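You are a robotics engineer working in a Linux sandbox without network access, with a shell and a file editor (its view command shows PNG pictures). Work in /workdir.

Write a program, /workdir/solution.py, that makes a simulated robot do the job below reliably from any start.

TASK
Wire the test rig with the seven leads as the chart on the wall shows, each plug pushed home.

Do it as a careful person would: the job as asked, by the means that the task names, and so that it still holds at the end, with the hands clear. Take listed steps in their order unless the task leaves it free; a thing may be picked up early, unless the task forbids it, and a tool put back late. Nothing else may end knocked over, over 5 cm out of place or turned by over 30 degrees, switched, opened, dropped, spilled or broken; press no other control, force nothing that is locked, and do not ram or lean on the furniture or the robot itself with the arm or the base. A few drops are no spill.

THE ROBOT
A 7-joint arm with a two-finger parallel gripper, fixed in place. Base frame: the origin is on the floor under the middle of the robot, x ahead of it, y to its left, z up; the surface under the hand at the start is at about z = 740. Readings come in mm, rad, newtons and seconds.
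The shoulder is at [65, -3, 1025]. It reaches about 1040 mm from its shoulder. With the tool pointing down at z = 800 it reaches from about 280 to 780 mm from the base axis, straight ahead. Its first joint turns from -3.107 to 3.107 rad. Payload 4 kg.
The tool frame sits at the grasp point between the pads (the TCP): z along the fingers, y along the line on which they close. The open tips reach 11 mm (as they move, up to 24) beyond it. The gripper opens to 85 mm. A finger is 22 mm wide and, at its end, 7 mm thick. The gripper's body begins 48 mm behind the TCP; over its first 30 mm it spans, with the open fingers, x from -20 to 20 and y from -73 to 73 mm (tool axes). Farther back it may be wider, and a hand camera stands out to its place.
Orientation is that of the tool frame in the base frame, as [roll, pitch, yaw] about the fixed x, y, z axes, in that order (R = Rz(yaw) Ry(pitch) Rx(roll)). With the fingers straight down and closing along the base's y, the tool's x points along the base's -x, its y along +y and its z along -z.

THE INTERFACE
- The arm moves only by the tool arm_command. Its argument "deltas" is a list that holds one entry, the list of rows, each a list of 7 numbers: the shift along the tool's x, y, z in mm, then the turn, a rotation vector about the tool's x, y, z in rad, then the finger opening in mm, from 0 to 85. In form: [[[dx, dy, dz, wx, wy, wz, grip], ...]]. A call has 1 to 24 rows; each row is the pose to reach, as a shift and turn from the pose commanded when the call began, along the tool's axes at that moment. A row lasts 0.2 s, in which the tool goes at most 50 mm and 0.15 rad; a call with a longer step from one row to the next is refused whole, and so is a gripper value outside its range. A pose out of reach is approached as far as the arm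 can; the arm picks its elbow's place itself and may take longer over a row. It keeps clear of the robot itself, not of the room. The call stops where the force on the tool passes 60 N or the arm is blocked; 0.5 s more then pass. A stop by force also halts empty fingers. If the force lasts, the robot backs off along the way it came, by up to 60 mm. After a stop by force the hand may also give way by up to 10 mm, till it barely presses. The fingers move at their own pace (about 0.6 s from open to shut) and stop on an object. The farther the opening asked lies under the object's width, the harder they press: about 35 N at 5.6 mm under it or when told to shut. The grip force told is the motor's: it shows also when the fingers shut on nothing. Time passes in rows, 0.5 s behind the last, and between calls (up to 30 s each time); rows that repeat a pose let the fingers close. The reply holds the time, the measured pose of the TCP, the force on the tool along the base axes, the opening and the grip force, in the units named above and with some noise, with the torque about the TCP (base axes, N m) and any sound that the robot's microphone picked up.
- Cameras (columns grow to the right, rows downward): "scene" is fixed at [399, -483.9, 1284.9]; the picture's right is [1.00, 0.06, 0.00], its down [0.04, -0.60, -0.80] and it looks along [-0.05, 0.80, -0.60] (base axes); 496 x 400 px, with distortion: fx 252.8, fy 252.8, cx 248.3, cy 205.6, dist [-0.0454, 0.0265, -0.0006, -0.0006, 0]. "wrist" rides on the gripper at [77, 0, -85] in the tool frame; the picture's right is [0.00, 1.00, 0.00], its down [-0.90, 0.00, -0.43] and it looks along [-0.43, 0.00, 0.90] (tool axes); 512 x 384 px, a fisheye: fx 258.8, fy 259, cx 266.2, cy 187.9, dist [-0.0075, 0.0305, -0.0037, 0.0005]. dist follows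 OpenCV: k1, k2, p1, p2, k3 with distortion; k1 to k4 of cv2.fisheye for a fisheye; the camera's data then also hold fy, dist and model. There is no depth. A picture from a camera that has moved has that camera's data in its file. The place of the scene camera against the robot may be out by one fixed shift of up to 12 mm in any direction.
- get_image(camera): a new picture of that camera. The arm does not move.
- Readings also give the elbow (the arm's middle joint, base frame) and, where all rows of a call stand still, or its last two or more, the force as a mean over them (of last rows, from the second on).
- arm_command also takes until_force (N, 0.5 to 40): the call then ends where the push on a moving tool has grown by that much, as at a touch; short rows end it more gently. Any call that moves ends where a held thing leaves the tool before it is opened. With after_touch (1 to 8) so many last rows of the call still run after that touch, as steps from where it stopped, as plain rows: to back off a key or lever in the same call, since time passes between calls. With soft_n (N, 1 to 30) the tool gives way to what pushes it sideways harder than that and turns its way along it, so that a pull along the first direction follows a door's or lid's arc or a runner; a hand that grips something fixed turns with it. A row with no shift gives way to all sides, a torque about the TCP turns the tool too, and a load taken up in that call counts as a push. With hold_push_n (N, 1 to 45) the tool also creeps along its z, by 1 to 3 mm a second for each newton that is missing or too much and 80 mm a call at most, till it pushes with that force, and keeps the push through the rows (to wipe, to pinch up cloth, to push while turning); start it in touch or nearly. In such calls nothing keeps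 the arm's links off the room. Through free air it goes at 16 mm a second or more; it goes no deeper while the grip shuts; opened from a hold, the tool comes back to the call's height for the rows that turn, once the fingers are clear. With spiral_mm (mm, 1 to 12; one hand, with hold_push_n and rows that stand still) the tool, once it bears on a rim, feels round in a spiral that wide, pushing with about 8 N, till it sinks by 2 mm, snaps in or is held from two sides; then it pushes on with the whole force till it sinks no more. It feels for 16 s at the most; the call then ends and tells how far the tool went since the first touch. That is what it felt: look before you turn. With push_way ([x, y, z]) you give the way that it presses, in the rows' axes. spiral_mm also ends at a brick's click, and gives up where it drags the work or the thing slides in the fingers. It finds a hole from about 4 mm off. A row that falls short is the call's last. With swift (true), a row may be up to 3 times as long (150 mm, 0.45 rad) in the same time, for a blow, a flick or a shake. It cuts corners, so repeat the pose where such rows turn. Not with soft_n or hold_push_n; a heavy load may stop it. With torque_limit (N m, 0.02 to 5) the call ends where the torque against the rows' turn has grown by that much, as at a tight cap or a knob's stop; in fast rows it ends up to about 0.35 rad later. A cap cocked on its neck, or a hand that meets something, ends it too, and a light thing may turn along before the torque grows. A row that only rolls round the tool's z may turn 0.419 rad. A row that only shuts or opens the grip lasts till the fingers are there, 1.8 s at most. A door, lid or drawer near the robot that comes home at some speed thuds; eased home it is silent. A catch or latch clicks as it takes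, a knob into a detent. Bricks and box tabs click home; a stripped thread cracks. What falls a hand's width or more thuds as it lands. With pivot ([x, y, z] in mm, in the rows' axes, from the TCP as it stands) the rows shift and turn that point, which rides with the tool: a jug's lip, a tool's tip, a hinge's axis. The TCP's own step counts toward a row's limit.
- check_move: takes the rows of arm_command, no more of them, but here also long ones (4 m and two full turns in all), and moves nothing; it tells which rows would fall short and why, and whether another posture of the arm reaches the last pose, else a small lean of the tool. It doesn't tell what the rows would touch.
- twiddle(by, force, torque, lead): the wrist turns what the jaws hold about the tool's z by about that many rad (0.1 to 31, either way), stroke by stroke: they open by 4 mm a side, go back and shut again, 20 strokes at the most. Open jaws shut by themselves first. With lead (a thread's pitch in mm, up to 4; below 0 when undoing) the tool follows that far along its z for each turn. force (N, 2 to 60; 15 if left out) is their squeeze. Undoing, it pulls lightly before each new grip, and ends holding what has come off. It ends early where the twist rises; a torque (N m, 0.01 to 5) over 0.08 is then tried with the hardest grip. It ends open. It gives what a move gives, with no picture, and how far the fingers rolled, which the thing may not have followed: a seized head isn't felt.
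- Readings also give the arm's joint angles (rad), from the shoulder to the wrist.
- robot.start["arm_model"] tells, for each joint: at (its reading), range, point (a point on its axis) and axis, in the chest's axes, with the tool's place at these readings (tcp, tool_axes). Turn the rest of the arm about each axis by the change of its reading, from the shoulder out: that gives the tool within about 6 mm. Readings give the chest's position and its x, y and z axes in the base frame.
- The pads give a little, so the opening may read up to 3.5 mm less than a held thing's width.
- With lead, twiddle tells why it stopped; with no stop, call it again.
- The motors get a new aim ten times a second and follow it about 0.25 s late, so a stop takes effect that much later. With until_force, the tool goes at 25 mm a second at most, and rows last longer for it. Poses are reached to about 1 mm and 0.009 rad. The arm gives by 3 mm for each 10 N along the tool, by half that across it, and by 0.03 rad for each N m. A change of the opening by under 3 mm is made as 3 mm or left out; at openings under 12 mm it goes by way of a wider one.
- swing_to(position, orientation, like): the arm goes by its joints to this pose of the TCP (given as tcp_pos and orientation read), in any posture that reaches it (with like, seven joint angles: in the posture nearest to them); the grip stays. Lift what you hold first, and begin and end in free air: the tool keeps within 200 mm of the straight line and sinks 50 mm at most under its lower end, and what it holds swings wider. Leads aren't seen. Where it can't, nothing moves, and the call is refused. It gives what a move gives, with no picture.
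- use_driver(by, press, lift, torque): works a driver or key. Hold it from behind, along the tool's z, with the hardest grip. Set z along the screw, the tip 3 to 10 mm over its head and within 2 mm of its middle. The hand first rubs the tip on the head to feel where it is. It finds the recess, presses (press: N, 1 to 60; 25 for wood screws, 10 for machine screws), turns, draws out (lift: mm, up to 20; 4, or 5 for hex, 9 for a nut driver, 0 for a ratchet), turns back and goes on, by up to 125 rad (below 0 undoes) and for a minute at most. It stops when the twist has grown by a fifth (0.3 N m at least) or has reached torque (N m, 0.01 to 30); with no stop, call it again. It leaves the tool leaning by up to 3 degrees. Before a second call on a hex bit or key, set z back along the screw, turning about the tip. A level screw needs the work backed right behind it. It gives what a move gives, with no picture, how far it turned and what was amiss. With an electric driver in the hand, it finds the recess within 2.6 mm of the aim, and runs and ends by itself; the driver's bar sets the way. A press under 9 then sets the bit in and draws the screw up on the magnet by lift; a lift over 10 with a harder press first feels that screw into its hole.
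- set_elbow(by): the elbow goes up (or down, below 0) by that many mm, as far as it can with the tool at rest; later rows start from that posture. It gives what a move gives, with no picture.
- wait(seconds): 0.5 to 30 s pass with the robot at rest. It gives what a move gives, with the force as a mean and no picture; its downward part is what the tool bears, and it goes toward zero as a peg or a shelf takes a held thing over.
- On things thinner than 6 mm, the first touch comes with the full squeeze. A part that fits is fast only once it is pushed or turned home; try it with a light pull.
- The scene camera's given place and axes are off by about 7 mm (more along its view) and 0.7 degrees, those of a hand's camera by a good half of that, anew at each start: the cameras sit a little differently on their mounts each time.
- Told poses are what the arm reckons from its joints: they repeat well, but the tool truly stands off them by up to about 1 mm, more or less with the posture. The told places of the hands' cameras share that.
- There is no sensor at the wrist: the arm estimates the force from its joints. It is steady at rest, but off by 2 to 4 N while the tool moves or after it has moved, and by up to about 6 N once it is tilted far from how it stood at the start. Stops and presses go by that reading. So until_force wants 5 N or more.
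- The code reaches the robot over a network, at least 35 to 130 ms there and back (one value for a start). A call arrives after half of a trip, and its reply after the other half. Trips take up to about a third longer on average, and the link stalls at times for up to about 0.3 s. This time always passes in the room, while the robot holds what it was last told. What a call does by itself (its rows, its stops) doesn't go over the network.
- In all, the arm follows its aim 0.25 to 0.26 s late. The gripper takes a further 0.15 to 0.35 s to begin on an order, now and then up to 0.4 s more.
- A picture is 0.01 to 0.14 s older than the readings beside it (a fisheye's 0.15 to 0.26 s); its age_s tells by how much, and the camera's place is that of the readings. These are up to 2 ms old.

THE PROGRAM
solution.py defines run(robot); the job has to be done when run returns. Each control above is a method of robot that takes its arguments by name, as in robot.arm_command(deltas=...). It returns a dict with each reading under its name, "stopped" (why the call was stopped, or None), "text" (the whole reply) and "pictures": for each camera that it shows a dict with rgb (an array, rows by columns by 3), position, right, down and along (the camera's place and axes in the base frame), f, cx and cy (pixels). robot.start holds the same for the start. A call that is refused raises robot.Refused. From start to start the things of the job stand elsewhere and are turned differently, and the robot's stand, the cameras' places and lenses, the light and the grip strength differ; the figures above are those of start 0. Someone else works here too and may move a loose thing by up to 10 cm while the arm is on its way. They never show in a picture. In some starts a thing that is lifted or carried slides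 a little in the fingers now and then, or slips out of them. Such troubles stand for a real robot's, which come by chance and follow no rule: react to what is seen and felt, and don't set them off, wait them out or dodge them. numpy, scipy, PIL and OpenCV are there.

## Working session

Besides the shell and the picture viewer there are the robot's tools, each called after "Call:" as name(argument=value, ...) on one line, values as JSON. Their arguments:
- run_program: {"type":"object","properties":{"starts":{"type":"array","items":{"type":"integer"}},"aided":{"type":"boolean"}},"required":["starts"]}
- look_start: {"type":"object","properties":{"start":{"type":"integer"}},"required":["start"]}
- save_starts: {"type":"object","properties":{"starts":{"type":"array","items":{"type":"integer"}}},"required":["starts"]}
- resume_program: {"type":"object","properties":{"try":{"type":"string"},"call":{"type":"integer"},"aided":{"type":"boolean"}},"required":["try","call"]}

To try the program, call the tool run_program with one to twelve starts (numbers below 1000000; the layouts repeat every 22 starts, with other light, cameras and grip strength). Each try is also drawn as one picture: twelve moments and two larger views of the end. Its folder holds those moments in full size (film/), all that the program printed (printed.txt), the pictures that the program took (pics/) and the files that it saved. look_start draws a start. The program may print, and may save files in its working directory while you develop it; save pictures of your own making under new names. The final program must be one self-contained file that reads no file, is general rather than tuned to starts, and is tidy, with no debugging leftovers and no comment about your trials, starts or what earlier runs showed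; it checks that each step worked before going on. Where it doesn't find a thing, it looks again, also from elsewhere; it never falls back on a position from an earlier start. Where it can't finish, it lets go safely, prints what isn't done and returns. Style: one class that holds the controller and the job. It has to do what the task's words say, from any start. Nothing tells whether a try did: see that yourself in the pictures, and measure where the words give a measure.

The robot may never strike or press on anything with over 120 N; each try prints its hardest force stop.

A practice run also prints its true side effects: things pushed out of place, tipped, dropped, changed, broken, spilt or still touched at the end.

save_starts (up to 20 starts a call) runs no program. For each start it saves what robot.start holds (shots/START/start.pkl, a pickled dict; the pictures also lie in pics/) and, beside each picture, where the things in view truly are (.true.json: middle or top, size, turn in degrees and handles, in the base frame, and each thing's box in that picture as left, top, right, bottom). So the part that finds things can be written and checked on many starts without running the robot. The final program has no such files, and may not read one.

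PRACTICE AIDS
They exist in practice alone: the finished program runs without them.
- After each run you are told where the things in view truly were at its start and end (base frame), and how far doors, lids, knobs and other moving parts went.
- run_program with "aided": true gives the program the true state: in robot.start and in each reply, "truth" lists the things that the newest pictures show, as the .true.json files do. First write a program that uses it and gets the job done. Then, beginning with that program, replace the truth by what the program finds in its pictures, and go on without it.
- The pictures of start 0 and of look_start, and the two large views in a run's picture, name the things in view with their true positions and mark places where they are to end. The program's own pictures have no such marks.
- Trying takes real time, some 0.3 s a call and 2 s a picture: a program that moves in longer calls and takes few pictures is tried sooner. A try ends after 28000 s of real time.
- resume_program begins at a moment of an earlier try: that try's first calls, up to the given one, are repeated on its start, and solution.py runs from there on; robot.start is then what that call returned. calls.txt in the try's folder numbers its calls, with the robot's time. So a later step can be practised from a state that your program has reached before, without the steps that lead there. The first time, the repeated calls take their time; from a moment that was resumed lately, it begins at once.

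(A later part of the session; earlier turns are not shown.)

View /workdir/v/a.png

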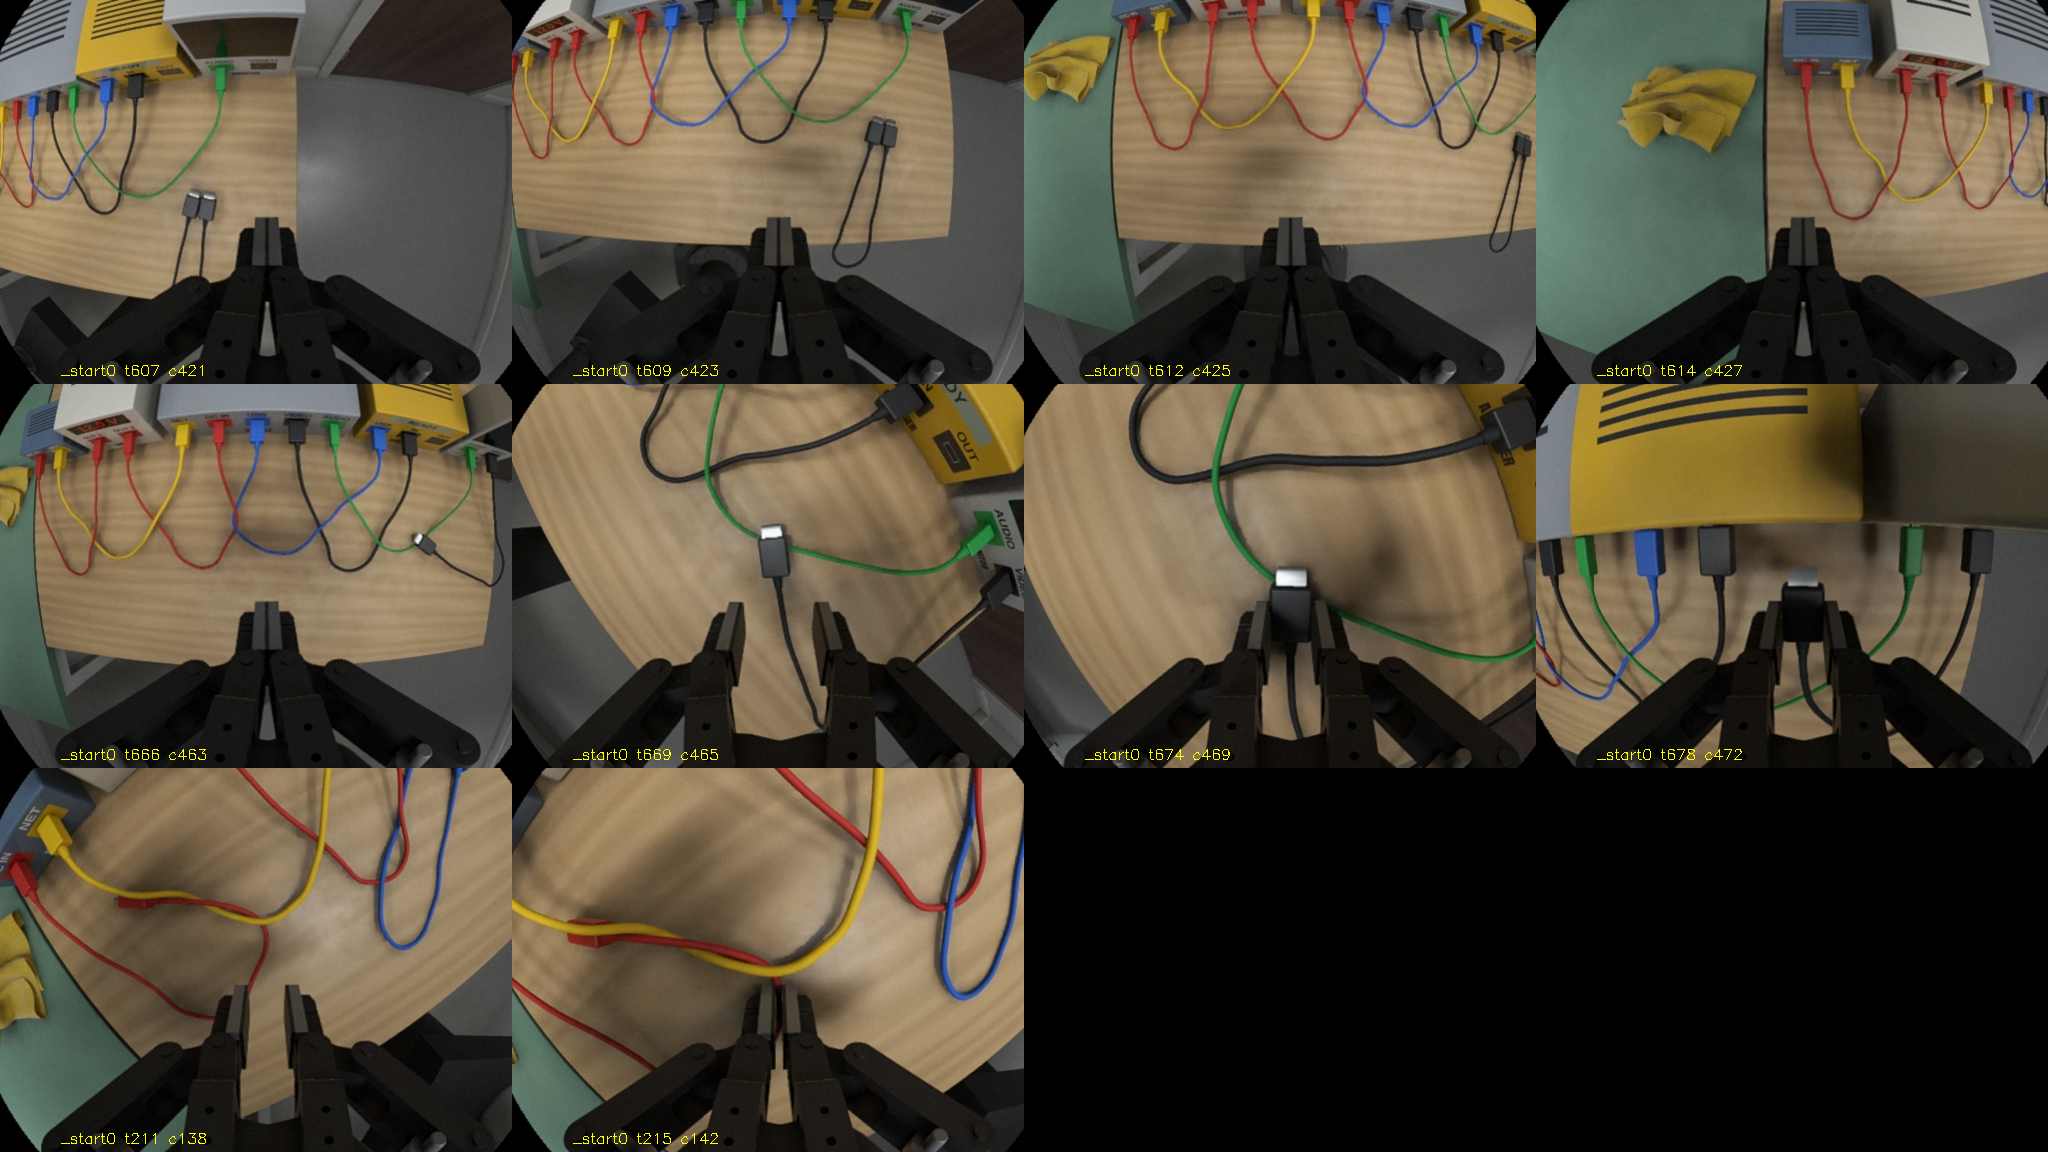

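```bash
cd /workdir && ls && wc -l src/*.py && cat build.py && cat src/a_base.py
```

```text
__pycache__
brief.py
build.py
cal2.pkl
calls.py
dev.py
exp1.py
geo.py
init.pkl
kin.py
main.py
mont.py
off.py
pics
pics.py
pushes.py
runs
shots
solution.py
src
src_v1
start0
t1.py
t10.py
t11.py
t12.py
t13.py
t14.py
t15.py
t16.py
t17.py
t18.py
t19.py
t2.py
t3.py
t4.py
t5.py
t6.py
t7.py
t8.py
t9.py
v
v10.pkl
  220 src/a_base.py
   95 src/b_rig.py
   50 src/c_chart.py
  171 src/d_plugs.py
   97 src/e_plan.py
  418 src/z_ctrl.py
 1051 total
import glob,sys,re,pickle
code=''.join(open(f).read() for f in sorted(glob.glob('/workdir/src/[a-z]_*.py')))
open('/workdir/main.py','w').write(code)
REC='''

class _Rec:
    def __init__(s, r):
        s.r = r; s.start = r.start; s.Refused = r.Refused; s.log = [('start', {}, s.lean(r.start))]; s.w = None
    def lean(s, rep):
        rep = dict(rep)
        if rep.get('pictures'):
            rep['pictures'] = {c: {k: v for k, v in p.items() if k != 'rgb'} for c, p in rep['pictures'].items()}
        w = getattr(s, '__dict__').get('w')
        if w is not None:
            rep['state'] = dict(origin=w.origin.tolist(), frame=w.frame.tolist(), mount_error=w.mount_error.tolist(),
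                                sockets=None if w.sockets is None else w.sockets.tolist(), links=w.links, seated=sorted(w.seated), opening=float(w.opening))
        return rep
    def __getattr__(s, name):
        def call(**kw):
            try:
                rep = getattr(s.r, name)(**kw)
            except s.Refused as e:
                s.log.append((name, kw, str(e))); raise
            s.log.append((name, kw, s.lean(rep)))
            return rep
        return call


_STATE = %s
def run(robot):
    import pickle
    rec = _Rec(robot)
    try:
        w = rec.w = Wiring(rec)
        if _STATE:
            for k, v in _STATE.items():
                setattr(w, k, set(v) if k == 'seated' else v if k in ('links', 'opening') else np.array(v))
            w.resync()
            w.find_rig = w.find_links = lambda: None
        %s
    finally:
        pickle.dump(rec.log, open('log.pkl', 'wb'))
'''
state=None; act='w.work()'
if 'resume' in sys.argv:
    i=sys.argv.index('resume'); log=pickle.load(open(sys.argv[i+1]+'/log.pkl','rb')); state=log[int(sys.argv[i+2])][2]['state']
    print(state['seated'])
if 'act' in sys.argv:
    act=open(sys.argv[sys.argv.index('act')+1]).read().replace('\n','\n        ')
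if 'final' in sys.argv:
    code=re.sub(r'    def say\(self, \*words\):\n.*\n\n','',code)
    code=re.sub(r'^ *self\.say\(.*\n','',code,flags=re.M)
    code=re.sub(r'^.*# DEV\n','',code,flags=re.M)
    open('/workdir/solution.py','w').write(code)
else:
    open('/workdir/solution.py','w').write(code+REC%(repr(state),act))
"""Wires the test rig with its seven leads, as the chart on the wall shows.

Lengths are in mm and angles in rad. Once the rig is found, everything is reckoned in the rig
frame: x points into the front panels (they are the plane x = 0), y to the left, z up from the floor.
"""
from functools import lru_cache
from itertools import combinations, permutations
from types import SimpleNamespace

import cv2
import numpy as np
from scipy import ndimage
from scipy.optimize import least_squares
from scipy.spatial.transform import Rotation

rad = np.radians
UP = np.array([0.0, 0.0, 1.0])

# The rig: its sockets from left to right, each in the middle of a coloured plate.
TABLE_Z = 740.0
SOCKET_Z = 780.0
PLATE = np.array([32.0, 23.0])
PLATE_CORNERS = np.array([[0, y, z] for y in (-0.5, 0.5) for z in (-0.5, 0.5)])
SOCKET_NAMES = ("hub DC IN", "hub NET", "supply OUT 1", "supply OUT 2", "console NET", "console DC IN",
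                "console USB", "console VIDEO", "console AUDIO", "analyser USB", "analyser IN",
                "analyser OUT", "monitor AUDIO", "monitor VIDEO")
SOCKET_COLOURS = ("red", "yellow", "red", "red", "yellow", "red", "blue", "black", "green", "blue",
                  "black", "black", "green", "black")
SOCKET_Y = 365.0 - np.cumsum([0, 49, 78, 53, 80, 47, 48, 49, 48, 63, 48, 50, 67, 52])
# Devices as (left side, right side, top).
DEVICES = ((392, 288, 807), (274, 149, 843), (132, -114, 808), (-125, -271, 828), (-285, -401, 905))
WALL_X = 200.0
TABLE_X, TABLE_Y = (-328.0, 0.0), (-408.0, 412.0)

# The leads: width and height of a plug's body, and the length of its metal tip.
PLUGS = {"red": (13.0, 13.0, 9.0), "yellow": (16.0, 14.0, 12.0), "blue": (18.0, 12.0, 8.5),
         "green": (12.0, 12.0, 14.0), "black": (21.0, 12.0, 8.5)}
COLOURS = list(PLUGS)
BODY = 30.0
CABLE = 368.0

# The hand, in tool axes.
CAMERA = np.array([77.0, 0.0, -85.0])
FINGER_END = 24.0
FINGER_HALF = 11.0
WRIST_BEHIND = 309.5
SHOULDER = np.array([60.0, 0.0, 1025.0])
UPPER_ARM, FOREARM = 420.0, 315.0


# ---------------------------------------------------------------- geometry and the camera

def ahead(heading):
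    return np.array([np.cos(heading), np.sin(heading), 0.0])


def turned(heading):
    return np.column_stack([ahead(heading), ahead(heading + np.pi / 2), UP])


def wrap(angle):
    return (angle + np.pi) % (2 * np.pi) - np.pi


def ramp(value, low, high):
    return np.clip((value - low) / (high - low), 0.0, 1.0)


def hand_axes(heading, tilt):
    """Tool axes with the fingers `tilt` off the vertical towards `heading`, the camera in front."""
    x = np.cos(tilt) * ahead(heading) + np.sin(tilt) * UP
    z = np.sin(tilt) * ahead(heading) - np.cos(tilt) * UP
    return np.column_stack([x, np.cross(z, x), z])


def box(xs, ys, zs):
    return np.array([[x, y, z] for x in xs for y in ys for z in zs], float)


def gripper_parts(opening):
    """The palm, and the pad, carrier and two links of each finger, as convex parts in tool axes."""
    y = opening / 2
    end = FINGER_END - 57 + np.sqrt(57 ** 2 - (y - 5) ** 2)
    crank = 0.58 - np.arcsin((y - 5) / 57)
    knuckle_y, knuckle_z = 31 + 32 * np.cos(crank), -85 + 32 * np.sin(crank)
    finger = [box((-11, 11), (y, y + 7.5), (end, end - 38)),
              np.vstack([box((-8, 8), (y, y + 12.5), (end - 10, end - 38)), box((-8, 8), (y + 15,), (end - 38,))]),
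              np.vstack([box((-19, 19), (y + 1, y + 14), (end - 46,)), box((-19, 19), (7, 19), (-85,)),
                         box((-8, 8), (y + 25,), (end - 48,))]),
              np.vstack([box((-14, 14), (y + 18, y + 31), (end - 50,)),
                         box((-14, 14), (knuckle_y + 7,), (knuckle_z + 4, knuckle_z - 7)), box((-14, 14), (25,), (-85,))])]
    palm = np.vstack([box((-20, 20), (-30, 30), (-55,)), box((-33, 33), (-33, 33), (-90,))])
    return [palm] + [part * [1, side, 1] for part in finger for side in (1, -1)]


def pose(place, heading, tilt):
    return SimpleNamespace(place=np.array(place, float), heading=heading, tilt=tilt)


def between(start, end, step):
    """Poses along the straight way from one pose to another, at most a step apart, without the first."""
    shift, turn, nod = end.place - start.place, end.heading - start.heading, end.tilt - start.tilt
    count = int(max(1, np.ceil(np.linalg.norm(shift) / step), np.ceil(np.hypot(turn, nod) / 0.12)))
    return [pose(start.place + share * shift, start.heading + share * turn, start.tilt + share * nod)
            for share in np.arange(1, count + 1) / count]


def shifted(start, shift):
    return pose(start.place + shift, start.heading, start.tilt)


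def drawn_back(start, distance):
    """The pose that lies this far back along the fingers."""
    return shifted(start, -distance * hand_axes(start.heading, start.tilt)[:, 2])


@lru_cache(maxsize=None)
def hand_points(opening):
    """Points all over the hand, in tool axes, and the margin that each needs (some for the cameras)."""
    housings = [np.vstack([box((96,), (-22, 22), (-76,)), box((58,), (-22, 22), (-94,)), box((107,), (-22, 22), (-99, -117))]),
                box((-58, 78), (-48, 48), (-150, -190)), box((-58,), (-22, 22), (-75, -125))]
    points = [np.unique(np.vstack([(part[:, None] * share + part * (1 - share)).reshape(-1, 3)
                                   for part in parts for share in (0.25, 0.5)]).round(1), axis=0)
              for parts in (gripper_parts(opening), housings)]
    return np.vstack(points), np.repeat([0.0, 10.0], [len(part) for part in points])


def seated_box(socket):
    """The lowest and the highest corner of the plug in a socket, with its boot."""
    width, height, _ = PLUGS[SOCKET_COLOURS[socket]]
    return [0, SOCKET_Y[socket], SOCKET_Z] + np.array([[-BODY - 8, -width / 2, -height / 2], [0, width / 2, height / 2]])


def clearance(target, opening, seated=()):
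    """How far the hand stays from the devices, the wall and the plugs in these sockets (up to 30)."""
    points, margins = hand_points(round(opening))
    points = target.place + points @ hand_axes(target.heading, target.tilt).T
    obstacles = [((0, right, 0), (WALL_X, left, top)) for left, right, top in DEVICES]
    obstacles += [((WALL_X, -2000, 0), (2000, 2000, 2000)), *map(seated_box, seated)]
    near = points[:, 0] > -75
    return min((np.linalg.norm(points[near] - np.clip(points[near], *corners), axis=1) - margins[near]).min(initial=30.0)
               for corners in obstacles)


def posture(place, axes):
    """Joint angles that bring the tool to a pose in the base frame with the elbow up."""
    wrist = place - WRIST_BEHIND * axes[:, 2] - SHOULDER
    reach = np.linalg.norm(wrist)
    turn = np.arctan2(wrist[1], wrist[0])
    lean = np.arccos(wrist[2] / reach) - np.arccos(np.clip((UPPER_ARM ** 2 + reach ** 2 - FOREARM ** 2) / (2 * UPPER_ARM * reach), -1, 1))
    bend = np.arccos(np.clip((reach ** 2 - UPPER_ARM ** 2 - FOREARM ** 2) / (2 * UPPER_ARM * FOREARM), -1, 1))
    roll, pitch, spin = (Rotation.from_euler("ZY", [turn, lean + bend]).inv() * Rotation.from_matrix(axes * [-1, -1, 1])).as_euler("ZYZ")
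    return np.array([turn, lean, 0.0, bend, -roll, pitch, -spin])


def camera_pose(place, heading, tilt):
    """The pose of the hand that brings its camera to `place`."""
    return pose(np.array(place, float) - hand_axes(heading, tilt) @ CAMERA, heading, tilt)


def mount(view, error):
    """Sets a view's camera from its told place and the mounting error (shift, turn; camera axes)."""
    view.place = view.told_place + view.told_axes @ error[:3]
    view.axes = view.told_axes @ Rotation.from_rotvec(error[3:]).as_matrix()


def project(view, points):
    """Pixels at which the fisheye camera sees the points."""
    x, y, z = np.moveaxis((points - view.place) @ view.axes, -1, 0)
    off = np.hypot(x, y) + 1e-9
    angle = np.arctan2(off, z)
    scale = angle * np.polyval([*view.dist[::-1], 1.0], angle * angle) / off
    return np.stack([x * scale, y * scale], -1) * view.focal + view.centre


def sample(view, image, points):
    """The values of an image of this view at a grid of points in the room."""
    pixels = project(view, points).astype(np.float32)
    return cv2.remap(image, pixels[..., 0], pixels[..., 1], cv2.INTER_LINEAR)


def in_sight(view, points):
    """Which points of a grid lie in the picture and aren't hidden by the hand."""
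    return sample(view, view.clear, points) > 0.5


def outline(view, parts):
    """A mask of the pixels covered by these convex parts, each given by its corners."""
    mask = np.zeros(view.rgb.shape[:2], np.uint8)
    for corners in parts:
        cv2.fillConvexPoly(mask, cv2.convexHull(np.round(project(view, corners)).astype(np.int32)), 1)
    return mask


def unhidden(view, seated):
    """A mask of the pixels inside the lens's circle that show neither the fingers nor a seated plug."""
    plugs = [box(*seated_box(socket).T) for socket in seated]
    hidden = outline(view, [view.tcp + part @ view.tool.T for part in gripper_parts(view.opening)]
                     + [corners for corners in plugs if ((corners - view.place) @ view.axes[:, 2] > 20).all()])
    rows, columns = np.indices(hidden.shape)
    hidden[np.hypot(columns - view.centre[0], rows - view.centre[1]) > 268] = 1
    hidden[[0, -1]] = hidden[:, [0, -1]] = 1
    return 1 - cv2.dilate(hidden, np.ones((5, 5), np.uint8)).astype(np.float32)


def grid(origin, first, second, first_steps, second_steps):
    """Points origin + a * first + b * second, with a along the rows and b along the columns."""
    return origin + np.multiply.outer(first_steps, first)[:, None] + np.multiply.outer(second_steps, second)


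def steps(low, high, step):
    return np.arange(low, high + step / 2, step)


def chroma(rgb, blur=0.7):
    """Per pixel: log red/green, log green/blue and log brightness."""
    red, green, blue = np.moveaxis(np.log(cv2.GaussianBlur(rgb.astype(np.float32), (0, 0), blur) + 8), -1, 0)
    return np.stack([red - green, green - blue, (red + green + blue) / 3], -1)
```

```bash
cd /workdir && cat src/z_ctrl.py
```

```text
class Wiring:
    """The controller and the job."""

    def __init__(self, robot):
        self.robot = robot
        self.reading = robot.start
        self.origin, self.frame = np.zeros(3), np.eye(3)
        self.mount_error = np.zeros(6)
        self.opening = 85.0
        self.heard = ""
        self.at = None
        self.aim_place, self.aim_axes = self.measured()
        self.sockets, self.links = None, []
        self.seated = set()
        self.loose = []
        self.phantoms = []
        self.held = None
        self.tries = np.zeros(len(SOCKET_Y))

    # ------------------------------------------------------------ moving and looking

    def measured(self):
        """Place and axes of the tool in the working frame."""
        axes = Rotation.from_euler("xyz", self.reading["orientation"]).as_matrix()
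        return (np.array(self.reading["tcp_pos"]) - self.origin) @ self.frame, self.frame.T @ axes

    def force(self):
        return np.array(self.reading.get("mean force", self.reading["contact_force"])) @ self.frame

    def set_frame(self, origin, heading):
        """Moves the working frame to this origin and heading, both given in the present one."""
        axes = turned(heading)
        self.origin, self.frame = self.origin + self.frame @ origin, self.frame @ axes
        self.aim_place, self.aim_axes = (self.aim_place - origin) @ axes, axes.T @ self.aim_axes
        self.at = pose(self.aim_place, wrap(self.at.heading - heading), self.at.tilt)

    def in_base(self, target):
        return self.origin + self.frame @ target.place, self.frame @ hand_axes(target.heading, target.tilt)

    def possible(self, targets, opening):
        """Whether the arm reaches all these poses, with room for the hand."""
        for target in targets:
            place, axes = self.in_base(target)
            reach = np.linalg.norm(place - WRIST_BEHIND * axes[:, 2] - SHOULDER)
            if not 255 < reach < 715 or abs(target.heading) > rad(105) or clearance(target, opening, self.seated) < 2.5:
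                return False
        return True

    def swing(self, target):
        """Goes by the joints to a pose in free air, with the elbow up and the wrist untwisted."""
        place, axes = self.in_base(target)
        self.reading = self.robot.swing_to(position=place.tolist(), like=posture(place, axes).tolist(),
                                           orientation=Rotation.from_matrix(axes).as_euler("xyz").tolist())
        self.at, self.aim_place, self.aim_axes = target, target.place, hand_axes(target.heading, target.tilt)

    def move(self, *targets, opening=None, step=48.0, rest=0, **options):
        """Goes through the poses in straight lines. Returns False if it was stopped or fell short.

        If there are rows of rest at the end, the fingers move only then.
        """
        path = [point for start, end in zip((self.at, *targets), targets) for point in between(start, end, step)]
        openings = [self.opening if opening is None or rest else opening] * len(path)
        self.opening = self.opening if opening is None else opening
        path = list(zip(path, openings)) + [(path[-1], self.opening)] * rest
        for first in range(0, len(path), 24):
            part = path[first:first + 24]
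            rows = [[*(point.place - self.aim_place) @ self.aim_axes,
                     *Rotation.from_matrix(self.aim_axes.T @ hand_axes(point.heading, point.tilt)).as_rotvec(),
                     width] for point, width in part]
            self.reading = self.robot.arm_command(deltas=[np.array(rows).tolist()], **options)
            self.heard += "".join(line for line in self.reading["text"].split("\n") if line.startswith("heard"))
            if self.reading["stopped"] or "out of reach" in self.reading["text"]:
                self.resync()
                self.say("halted", self.at.place.round(), self.reading["stopped"], [l for l in self.reading["text"].split("\n") if "reach" in l])
                return False
            self.at = part[-1][0]
            self.aim_place, self.aim_axes = self.at.place, hand_axes(self.at.heading, self.at.tilt)
        return True

    def resync(self):
        """Takes the measured pose for the commanded one, as the robot does after a stop."""
        self.aim_place, self.aim_axes = self.measured()
        self.at = pose(self.aim_place, np.arctan2(self.aim_axes[0, 1], -self.aim_axes[1, 1]),
                       np.arctan2(self.aim_axes[2, 0], -self.aim_axes[2, 2]))

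    def travel(self, target, opening=None, **options):
        """Goes to a pose through free air, by a way that keeps the hand off the devices."""
        widest = max(self.opening, opening or 0)
        back = [[shifted(end, [min(0, x - end.place[0]), 0, 0]) for end in (self.at, target)] for x in (-110, -170)]
        over = [shifted(end, max(0, 960 - end.place[2]) * UP) for end in (self.at, target)]
        for route in ([], *back, over):
            points = [point for start, end in zip((self.at, *route), (*route, target)) for point in between(start, end, 20)]
            gaps = [clearance(point, widest) for point in (self.at, *points)]
            if min(gaps) >= min(12, gaps[0] - 0.5, gaps[-1] - 0.5):
                break
        if not self.move(*route, target, opening=opening, **options):
            raise RuntimeError("the arm could not go where it should")

    def view_of(self, picture, hide=()):
        left, _, right = np.linalg.svd(np.column_stack([picture["right"], picture["down"], picture["along"]]))
        tcp, tool = self.measured()
        view = SimpleNamespace(
            rgb=picture["rgb"], focal=np.array([picture["f"], picture["fy"]]), dist=list(picture["dist"]),
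            centre=np.array([picture["cx"], picture["cy"]]), tcp=tcp, tool=tool, opening=self.reading["width"],
            told_place=(np.array(picture["position"]) - self.origin) @ self.frame, told_axes=self.frame.T @ left @ right)
        mount(view, self.mount_error)
        view.clear = unhidden(view, hide)
        return view

    def look(self, target=None, opening=None):
        """Goes to the pose, if any, comes to rest and takes a picture with the hand's camera."""
        if target:
            self.travel(target, opening, rest=2)
        return self.view_of(self.robot.get_image(camera="wrist")["pictures"]["wrist"], self.seated)

    def overlook(self, y, x=-160.0):
        """Takes a picture from high above the table, and there brings a twisted arm back into its usual posture."""
        target = camera_pose([x, y, 1085], 0, rad(20))
        self.travel(target, 0, rest=2)
        twist = self.reading["joint angles"] - posture(*self.in_base(target))
        if max(abs(twist[[0, 2]]).max() / 2, abs(twist[4:]).max()) > 0.6:
            self.swing(target)
        return self.look()

    def say(self, *words):
        print(f"{self.reading['time']:.0f}", *words)

    # ------------------------------------------------------------ getting to know the rig

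    def find_rig(self):
        """Finds the rig, measures its sockets and calibrates the hand's camera on them."""
        middle = search_rig(self.view_of(self.reading["pictures"]["wrist"]))[1]
        towards = np.arctan2(middle[1], middle[0])
        for azimuth in (towards, towards + 0.4, towards - 0.4, 0.0, 0.8, -0.8, 1.6, -1.6):
            self.origin, self.frame = np.zeros(3), np.eye(3)
            self.swing(camera_pose(430 * ahead(azimuth) + 1110 * UP, azimuth, rad(25)))
            heading, middle, score = search_rig(self.look())
            if score < 3:
                continue
            self.set_frame(middle - SOCKET_Z * UP, heading)
            views = []
            for y in (290, 100, -100, -290):
                views.append(self.overlook(y))
                views += [self.look(camera_pose([0, y, 965] - 125 * ahead(yaw), yaw, rad(30))) for yaw in rad([28, -28])]
            rig = fit_rig(views)
            self.say("rig", rig.mount_error[:3].round(1), rig.seen, round(rig.misfit, 2))
            if (rig.seen > 1).sum() >= 11 and rig.misfit < 0.5:
                self.set_frame(rig.origin, rig.heading)
                self.mount_error, self.sockets = rig.mount_error, rig.sockets
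                return
            self.overlook(0)
        raise RuntimeError("the rig was not found")

    def find_links(self):
        """Reads from the chart which sockets belong together."""
        self.overlook(0)
        for x, y, z in ((-30, 0, 1150), (-10, 60, 1180), (-10, -60, 1180), (10, 0, 1150)):
            self.links = read_chart(self.look(camera_pose([x, y, z], 0, rad(68))))
            if self.links:
                return
        raise RuntimeError("the chart could not be read")

    # ------------------------------------------------------------ choosing what to do next

    def partner(self, socket):
        return next(sum(link) - socket for link in self.links if socket in link)

    def open_sockets(self, colour):
        return [k for k, own in enumerate(SOCKET_COLOURS) if own == colour and k not in self.seated]

    def survey(self, colours):
        """Finds the loose plugs of these colours: where they were last seen, else from more places. Returns the views."""
        stations = [(y, -160) for y in np.copysign(1, self.at.place[1]) * np.array([270, 0, -270])]
        known = [plug.spot[1] for plug in self.loose if plug.colour in colours]
        first = [(y, x) for y, x in stations if not known or min(abs(y - np.array(known))) <= 140]
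        others = [station for station in stations if station not in first] + [(-370, -120), (-135, -220), (135, -220), (370, -120)]
        wanted = {colour: len(self.open_sockets(colour)) for colour in colours}
        views, found = [], []
        for y, x in first + others:
            views.append(self.overlook(y, x))
            found = distinct(found + [plug for plug in find_plugs(views[-1], colours)
                                      if not any(same_plug(plug, phantom) for phantom in self.phantoms)])
            plugs = [plug for colour in colours for plug in [p for p in found if p.colour == colour][:wanted[colour]]]
            if len(views) >= len(first) and sum(plug.score > 1.1 for plug in plugs) == sum(wanted.values()):
                break
        self.loose = plugs + [plug for plug in self.loose if plug.colour not in colours]
        self.say("survey", len(views), " ".join("%s(%d,%d,%d,%.1f)" % (p.colour[:3], *p.spot, np.degrees(p.heading), p.score) for p in plugs))
        return views

    def leads(self, views, colour):
        """The unfinished leads of a colour, each as a list of its loose ends: a plug and the socket for it."""
        plugs = [plug for plug in self.loose if plug.colour == colour]
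        free = self.open_sockets(colour)
        if len(plugs) < len(free):
            return []
        begun = [k for k in free if self.partner(k) in self.seated]
        ends = [where(plug) for plug in plugs] + [np.array([-BODY / 2, SOCKET_Y[self.partner(k)], 0]) for k in begun]
        costs = np.zeros((len(ends), len(ends)))
        if len(ends) > 2:
            plan = cable_evidence(views, colour)
            costs = np.array([[cost for cost, _ in trace(plan, end, ends)[:-1]] for end in ends])
            costs = np.minimum(costs, costs.T) + [[0.03 * np.linalg.norm((a - b)[:2]) + 2 * abs(wrap(a[2] - b[2])) for a in ends] for b in ends]
            costs[len(plugs):, len(plugs):] = np.inf
            self.say("pairs", colour, sorted(round(min(999, sum(costs[pair] for pair in option))) for option in pairings(list(range(len(ends))))))
        joined = min(pairings(list(range(len(ends)))), key=lambda option: sum(costs[pair] for pair in option))
        leads = [[(plugs[i], begun[j - len(plugs)])] for i, j in joined if j >= len(plugs)]
        whole = sorted(([plugs[i], plugs[j]] for i, j in joined if j < len(plugs)), key=lambda lead: -lead[0].spot[1] - lead[1].spot[1])
        for (first, second), link in zip(whole, [link for link in self.links if set(link) <= set(free)]):
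            left = ahead(first.heading + np.pi / 2) + ahead(second.heading + np.pi / 2)
            leads.append(list(zip((first, second) if (first.spot - second.spot) @ left[:2] > 0 else (second, first), link)))
        return leads

    def next_end(self):
        """The plug and socket to do next. A begun lead is finished first, unless it keeps giving trouble."""
        free = [k for k in range(len(SOCKET_Y)) if k not in self.seated]
        begun = [k for k in free if self.partner(k) in self.seated and self.tries[k] < 4]
        colours = [colour for colour in COLOURS if any(SOCKET_COLOURS[k] == colour for k in begun or free)]
        views = self.survey(colours)
        leads = [lead for colour in colours for lead in self.leads(views, colour)]
        if not leads:
            self.tries[begun] += 2
            self.phantoms = []
            raise RuntimeError("a loose plug was not found")
        rank = [(max(self.tries[socket] // 4 for _, socket in lead), len(lead)) for lead in leads]
        leads = [lead for lead, own in zip(leads, rank) if own == min(rank)]
        lead = leads[lead_order(leads, [hanging_route(lead[0][1], self.partner(lead[0][1])) for lead in leads])[0]]
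        finished = [hanging_route(*link) for link in self.links if set(link) <= self.seated]
        if len(lead) == 2 and trouble(*lead[::-1], finished) + self.tries[lead[1][1]] / 4 < trouble(*lead, finished) + self.tries[lead[0][1]] / 4:
            return lead[1]
        return lead[0]

    # ------------------------------------------------------------ handling a plug

    def holding(self, front, heading):
        """The hand's pose that brings the middle of the held plug's front to this place."""
        return pose(front - hand_axes(heading, self.held.tilt) @ self.held.front, heading, self.held.tilt)

    def held_front(self):
        place, axes = self.measured()
        return place + axes @ self.held.front

    def find_again(self, plug, view):
        """The plug as this view shows it, or None."""
        near = [other for other in find_plugs(view, [plug.colour], plug.spot - 25, plug.spot + 25) if same_plug(plug, other)]
        return refine(near[0]) if near else None

    def reach_down(self, target, opening):
        """Comes in along the fingers, the last of the way by feel. Returns whether the hand got there."""
        self.move(drawn_back(target, 16), opening=opening, step=20)
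        self.move(target, until_force=10)
        return np.linalg.norm(self.measured()[0] - target.place) < 3

    def let_go(self, opening):
        self.move(self.at, opening=opening, rest=3)
        self.held = None
        self.move(drawn_back(self.at, 75), step=30)

    def pick(self, plug, tilt, grip):
        """Grips the plug and lifts it. Returns False, with the hand empty and clear, if that fails."""
        width, height, _ = PLUGS[plug.colour]
        if self.reach_down(grip_pose(plug, tilt, grip.back, grip.aside), grip.opening):
            self.move(self.at, opening=0, rest=3)
            place, axes = self.measured()
            front = np.append(around(where(plug), [(BODY / 2, 0)])[0], TABLE_Z + height / 2)
            self.held = SimpleNamespace(plug=plug, tilt=tilt, front=(front - place) @ axes * [1, 0, 1])
            self.say("gripped", self.reading["width"], self.reading["finger_force"], self.held.front.round(1))
            self.look()
            if abs(self.reading["width"] - width) < 1.5:
                back = -18 * ahead(plug.heading)
                self.move(shifted(self.at, back + 8 * UP), shifted(self.at, back + 60 * UP), step=20)
                return True
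        self.let_go(grip.opening)
        return False

    def put_back(self):
        """Lays the held plug down where it came from."""
        plug = self.held.plug
        width, height, _ = PLUGS[plug.colour]
        front = np.append(around(where(plug), [(BODY / 2 - 18, 0)])[0], TABLE_Z + height / 2 + 0.5)
        target = self.holding(front, plug.heading)
        self.move(shifted(self.at, [-25, 0, 20]), step=20)
        self.travel(shifted(target, 60 * UP), step=25)
        self.move(shifted(target, 14 * UP), step=20)
        self.move(target, until_force=6)
        self.let_go(width + 10)

    def tug(self, plug):
        """Pinches the plug's cable and draws the plug out to a free place."""
        view = self.overlook(plug.spot[1] - 50 * np.sin(plug.heading), np.clip(plug.spot[0] - 70 * np.cos(plug.heading), -220, -90))
        plug = self.find_again(plug, view) or plug
        pinches, goal = tugs(plug, view)
        for (x, y, along), tilt in pairs(pinches, rad([10, 25, 35])):
            heading = along if abs(along) < rad(100) else wrap(along + np.pi)
            target = fingertip_pose(np.array([x, y]) + FINGER_HALF * ahead(heading)[:2], heading, tilt, 0.4)
            turn = -np.clip(wrap(plug.heading), heading - rad(90), heading + rad(90))
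            lever = np.append(plug.spot, 0) - target.place * [1, 1, 0]
            final = pose(np.append(goal, target.place[2] + 3) - turned(turn) @ lever, heading + turn, tilt)
            if self.possible([drawn_back(end, distance) for end in (target, final) for distance in (0, 25, 75)], 18):
                break
        else:
            raise RuntimeError("there is no way to get at a plug")
        self.say("tug", plug.spot.round(), "pinch", np.round([x, y, np.degrees(along), np.degrees(tilt)]), "goal", goal.round())
        self.travel(drawn_back(target, 75), 18, rest=1)
        self.look()
        if self.reach_down(target, 18):
            self.move(self.at, opening=0, rest=3)
            self.say("pinched", self.reading["width"])
            self.look()
            back = -35 * ahead(along)
            if self.reading["width"] > 1 and self.move(shifted(self.at, back + 4 * UP), shifted(self.at, back + 30 * UP),
                                                       shifted(final, 27 * UP), shifted(final, 10 * UP), step=15):
                self.move(final, until_force=8)
                plug.spot = goal
        self.let_go(18)
        self.phantoms = []

    def push(self, socket, offset):
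        """Pushes the held plug at the socket. Returns whether it snapped home."""
        tip = PLUGS[self.held.plug.colour][2]
        mouth = self.sockets[socket] + [-tip, *offset]
        self.move(self.holding(mouth - [6, 0, 0], 0), step=10, rest=2)
        mouth = mouth + np.clip(mouth - self.held_front(), -1.5, 1.5) * [0, 1, 1]
        idle, self.heard = self.force(), ""
        for travel in np.arange(tip + 2, 60, 6):
            going = self.move(self.holding(mouth + [travel, 0, 0], 0), step=4, rest=2)
            depth, load = self.held_front()[0] - mouth[0], idle[0] - self.force()[0]
            self.say("  push", offset, travel, round(depth, 1), (idle - self.force()).round(), self.reading["width"], self.heard)
            if "snap" in self.heard:
                self.move(self.holding(mouth + [min(depth, tip), 0, 0], 0), step=8)
                return True
            if not going or load > 50 or (depth < 1 and load > 13) or depth > tip + 5:
                break
        self.move(self.holding(mouth - [6, 0, 0], 0), step=10)
        return False

    def plug_in(self, socket):
        """Carries the held plug to its socket and pushes it home. Returns whether that worked."""
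        width, _, tip = PLUGS[self.held.plug.colour]
        self.travel(self.holding(self.sockets[socket] + [-tip - 25, 0, 20], 0), step=25, rest=2)
        self.look()
        for offset in ((0, 0), (0, 2.5), (0, -2.5), (2.5, 0), (-2.5, 0), (0, -5), (0, 5)):
            if self.reading["width"] < width - 2:
                self.say("lost the plug")
                self.let_go(width + 10)
                return False
            if self.push(socket, offset):
                self.let_go(width + 10)
                return True
        self.put_back()
        return False

    def tilts_for(self, socket):
        """The tilts of the hand at which it has room to push a plug home in this socket."""
        plug = SimpleNamespace(spot=np.array([-BODY / 2, SOCKET_Y[socket]]), heading=0.0)
        homes = [shifted(grip_pose(plug, tilt), (SOCKET_Z - TABLE_Z - 6) * UP) for tilt in rad([15, 25, 35, 45])]
        return [home.tilt for home in homes if self.possible([home, drawn_back(home, 75)], PLUGS[SOCKET_COLOURS[socket]][0] + 10)]

    def grip_for(self, plug, tilt):
        """The best grip at this tilt for which the hand has room, or None."""
        for grip in grips(plug):
            target = grip_pose(plug, tilt, grip.back, grip.aside)
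            lifted = shifted(target, 30 * UP - 18 * ahead(plug.heading))
            if self.possible([target, drawn_back(target, 15), drawn_back(target, 30), drawn_back(target, 70), lifted], grip.opening):
                return grip
        return None

    def serve(self, plug, socket):
        """Brings a plug to its socket, or else does something towards that. Returns whether it is home."""
        opening = PLUGS[plug.colour][0] + 14
        tilt = next((tilt for tilt in self.tilts_for(socket)
                     if self.possible([drawn_back(grip_pose(plug, tilt), 70)], opening) and self.grip_for(plug, tilt)), None)
        self.say("== socket", socket, plug.colour, "tilt", tilt and round(np.degrees(tilt)))
        if tilt:
            seen = self.find_again(plug, self.look(drawn_back(grip_pose(plug, tilt), 70), opening))
            if not seen:
                self.say("not there")
                self.phantoms.append(plug)
                return False
            plug, grip = seen, self.grip_for(seen, tilt)
            self.say("plug", plug.spot.round(1), round(np.degrees(plug.heading)), grip and [round(float(v), 2) for v in vars(grip).values()])
            if grip and grip.blocked < 1.0 + self.tries[socket] and self.pick(plug, tilt, grip):
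                return self.plug_in(socket)
        self.tug(plug)
        return False

    def recover(self):
        """After a move went wrong: lets go and draws the hand up and away."""
        self.let_go(max(self.reading["width"] + 10, 20))
        self.move(shifted(self.at, [min(0, -150 - self.at.place[0]), 0, max(0, 980 - self.at.place[2])]), step=30)
        self.swing(camera_pose([-160, np.clip(self.at.place[1], -270, 270), 1085], 0, rad(20)))

    def work(self):
        self.find_rig()
        self.find_links()
        for _ in range(30):
            if len(self.seated) == len(SOCKET_Y):
                break
            try:
                plug, socket = self.next_end()
                if self.serve(plug, socket):
                    self.seated.add(socket)
                    self.loose = [other for other in self.loose if other is not plug]
                    self.phantoms = []
                else:
                    self.tries[socket] += 1
            except RuntimeError as error:
                print(error)
                self.recover()
        self.overlook(self.at.place[1])
        for y in np.copysign(1, self.at.place[1]) * np.array([300, 150, 0, -150, -300]):
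            self.look(camera_pose([-35, y - 10, 990], 0, rad(20)))
        for y in (-270, 0, 270):
            self.overlook(y)
        print("seated", sorted(self.seated))


def run(robot):
    Wiring(robot).work()
```

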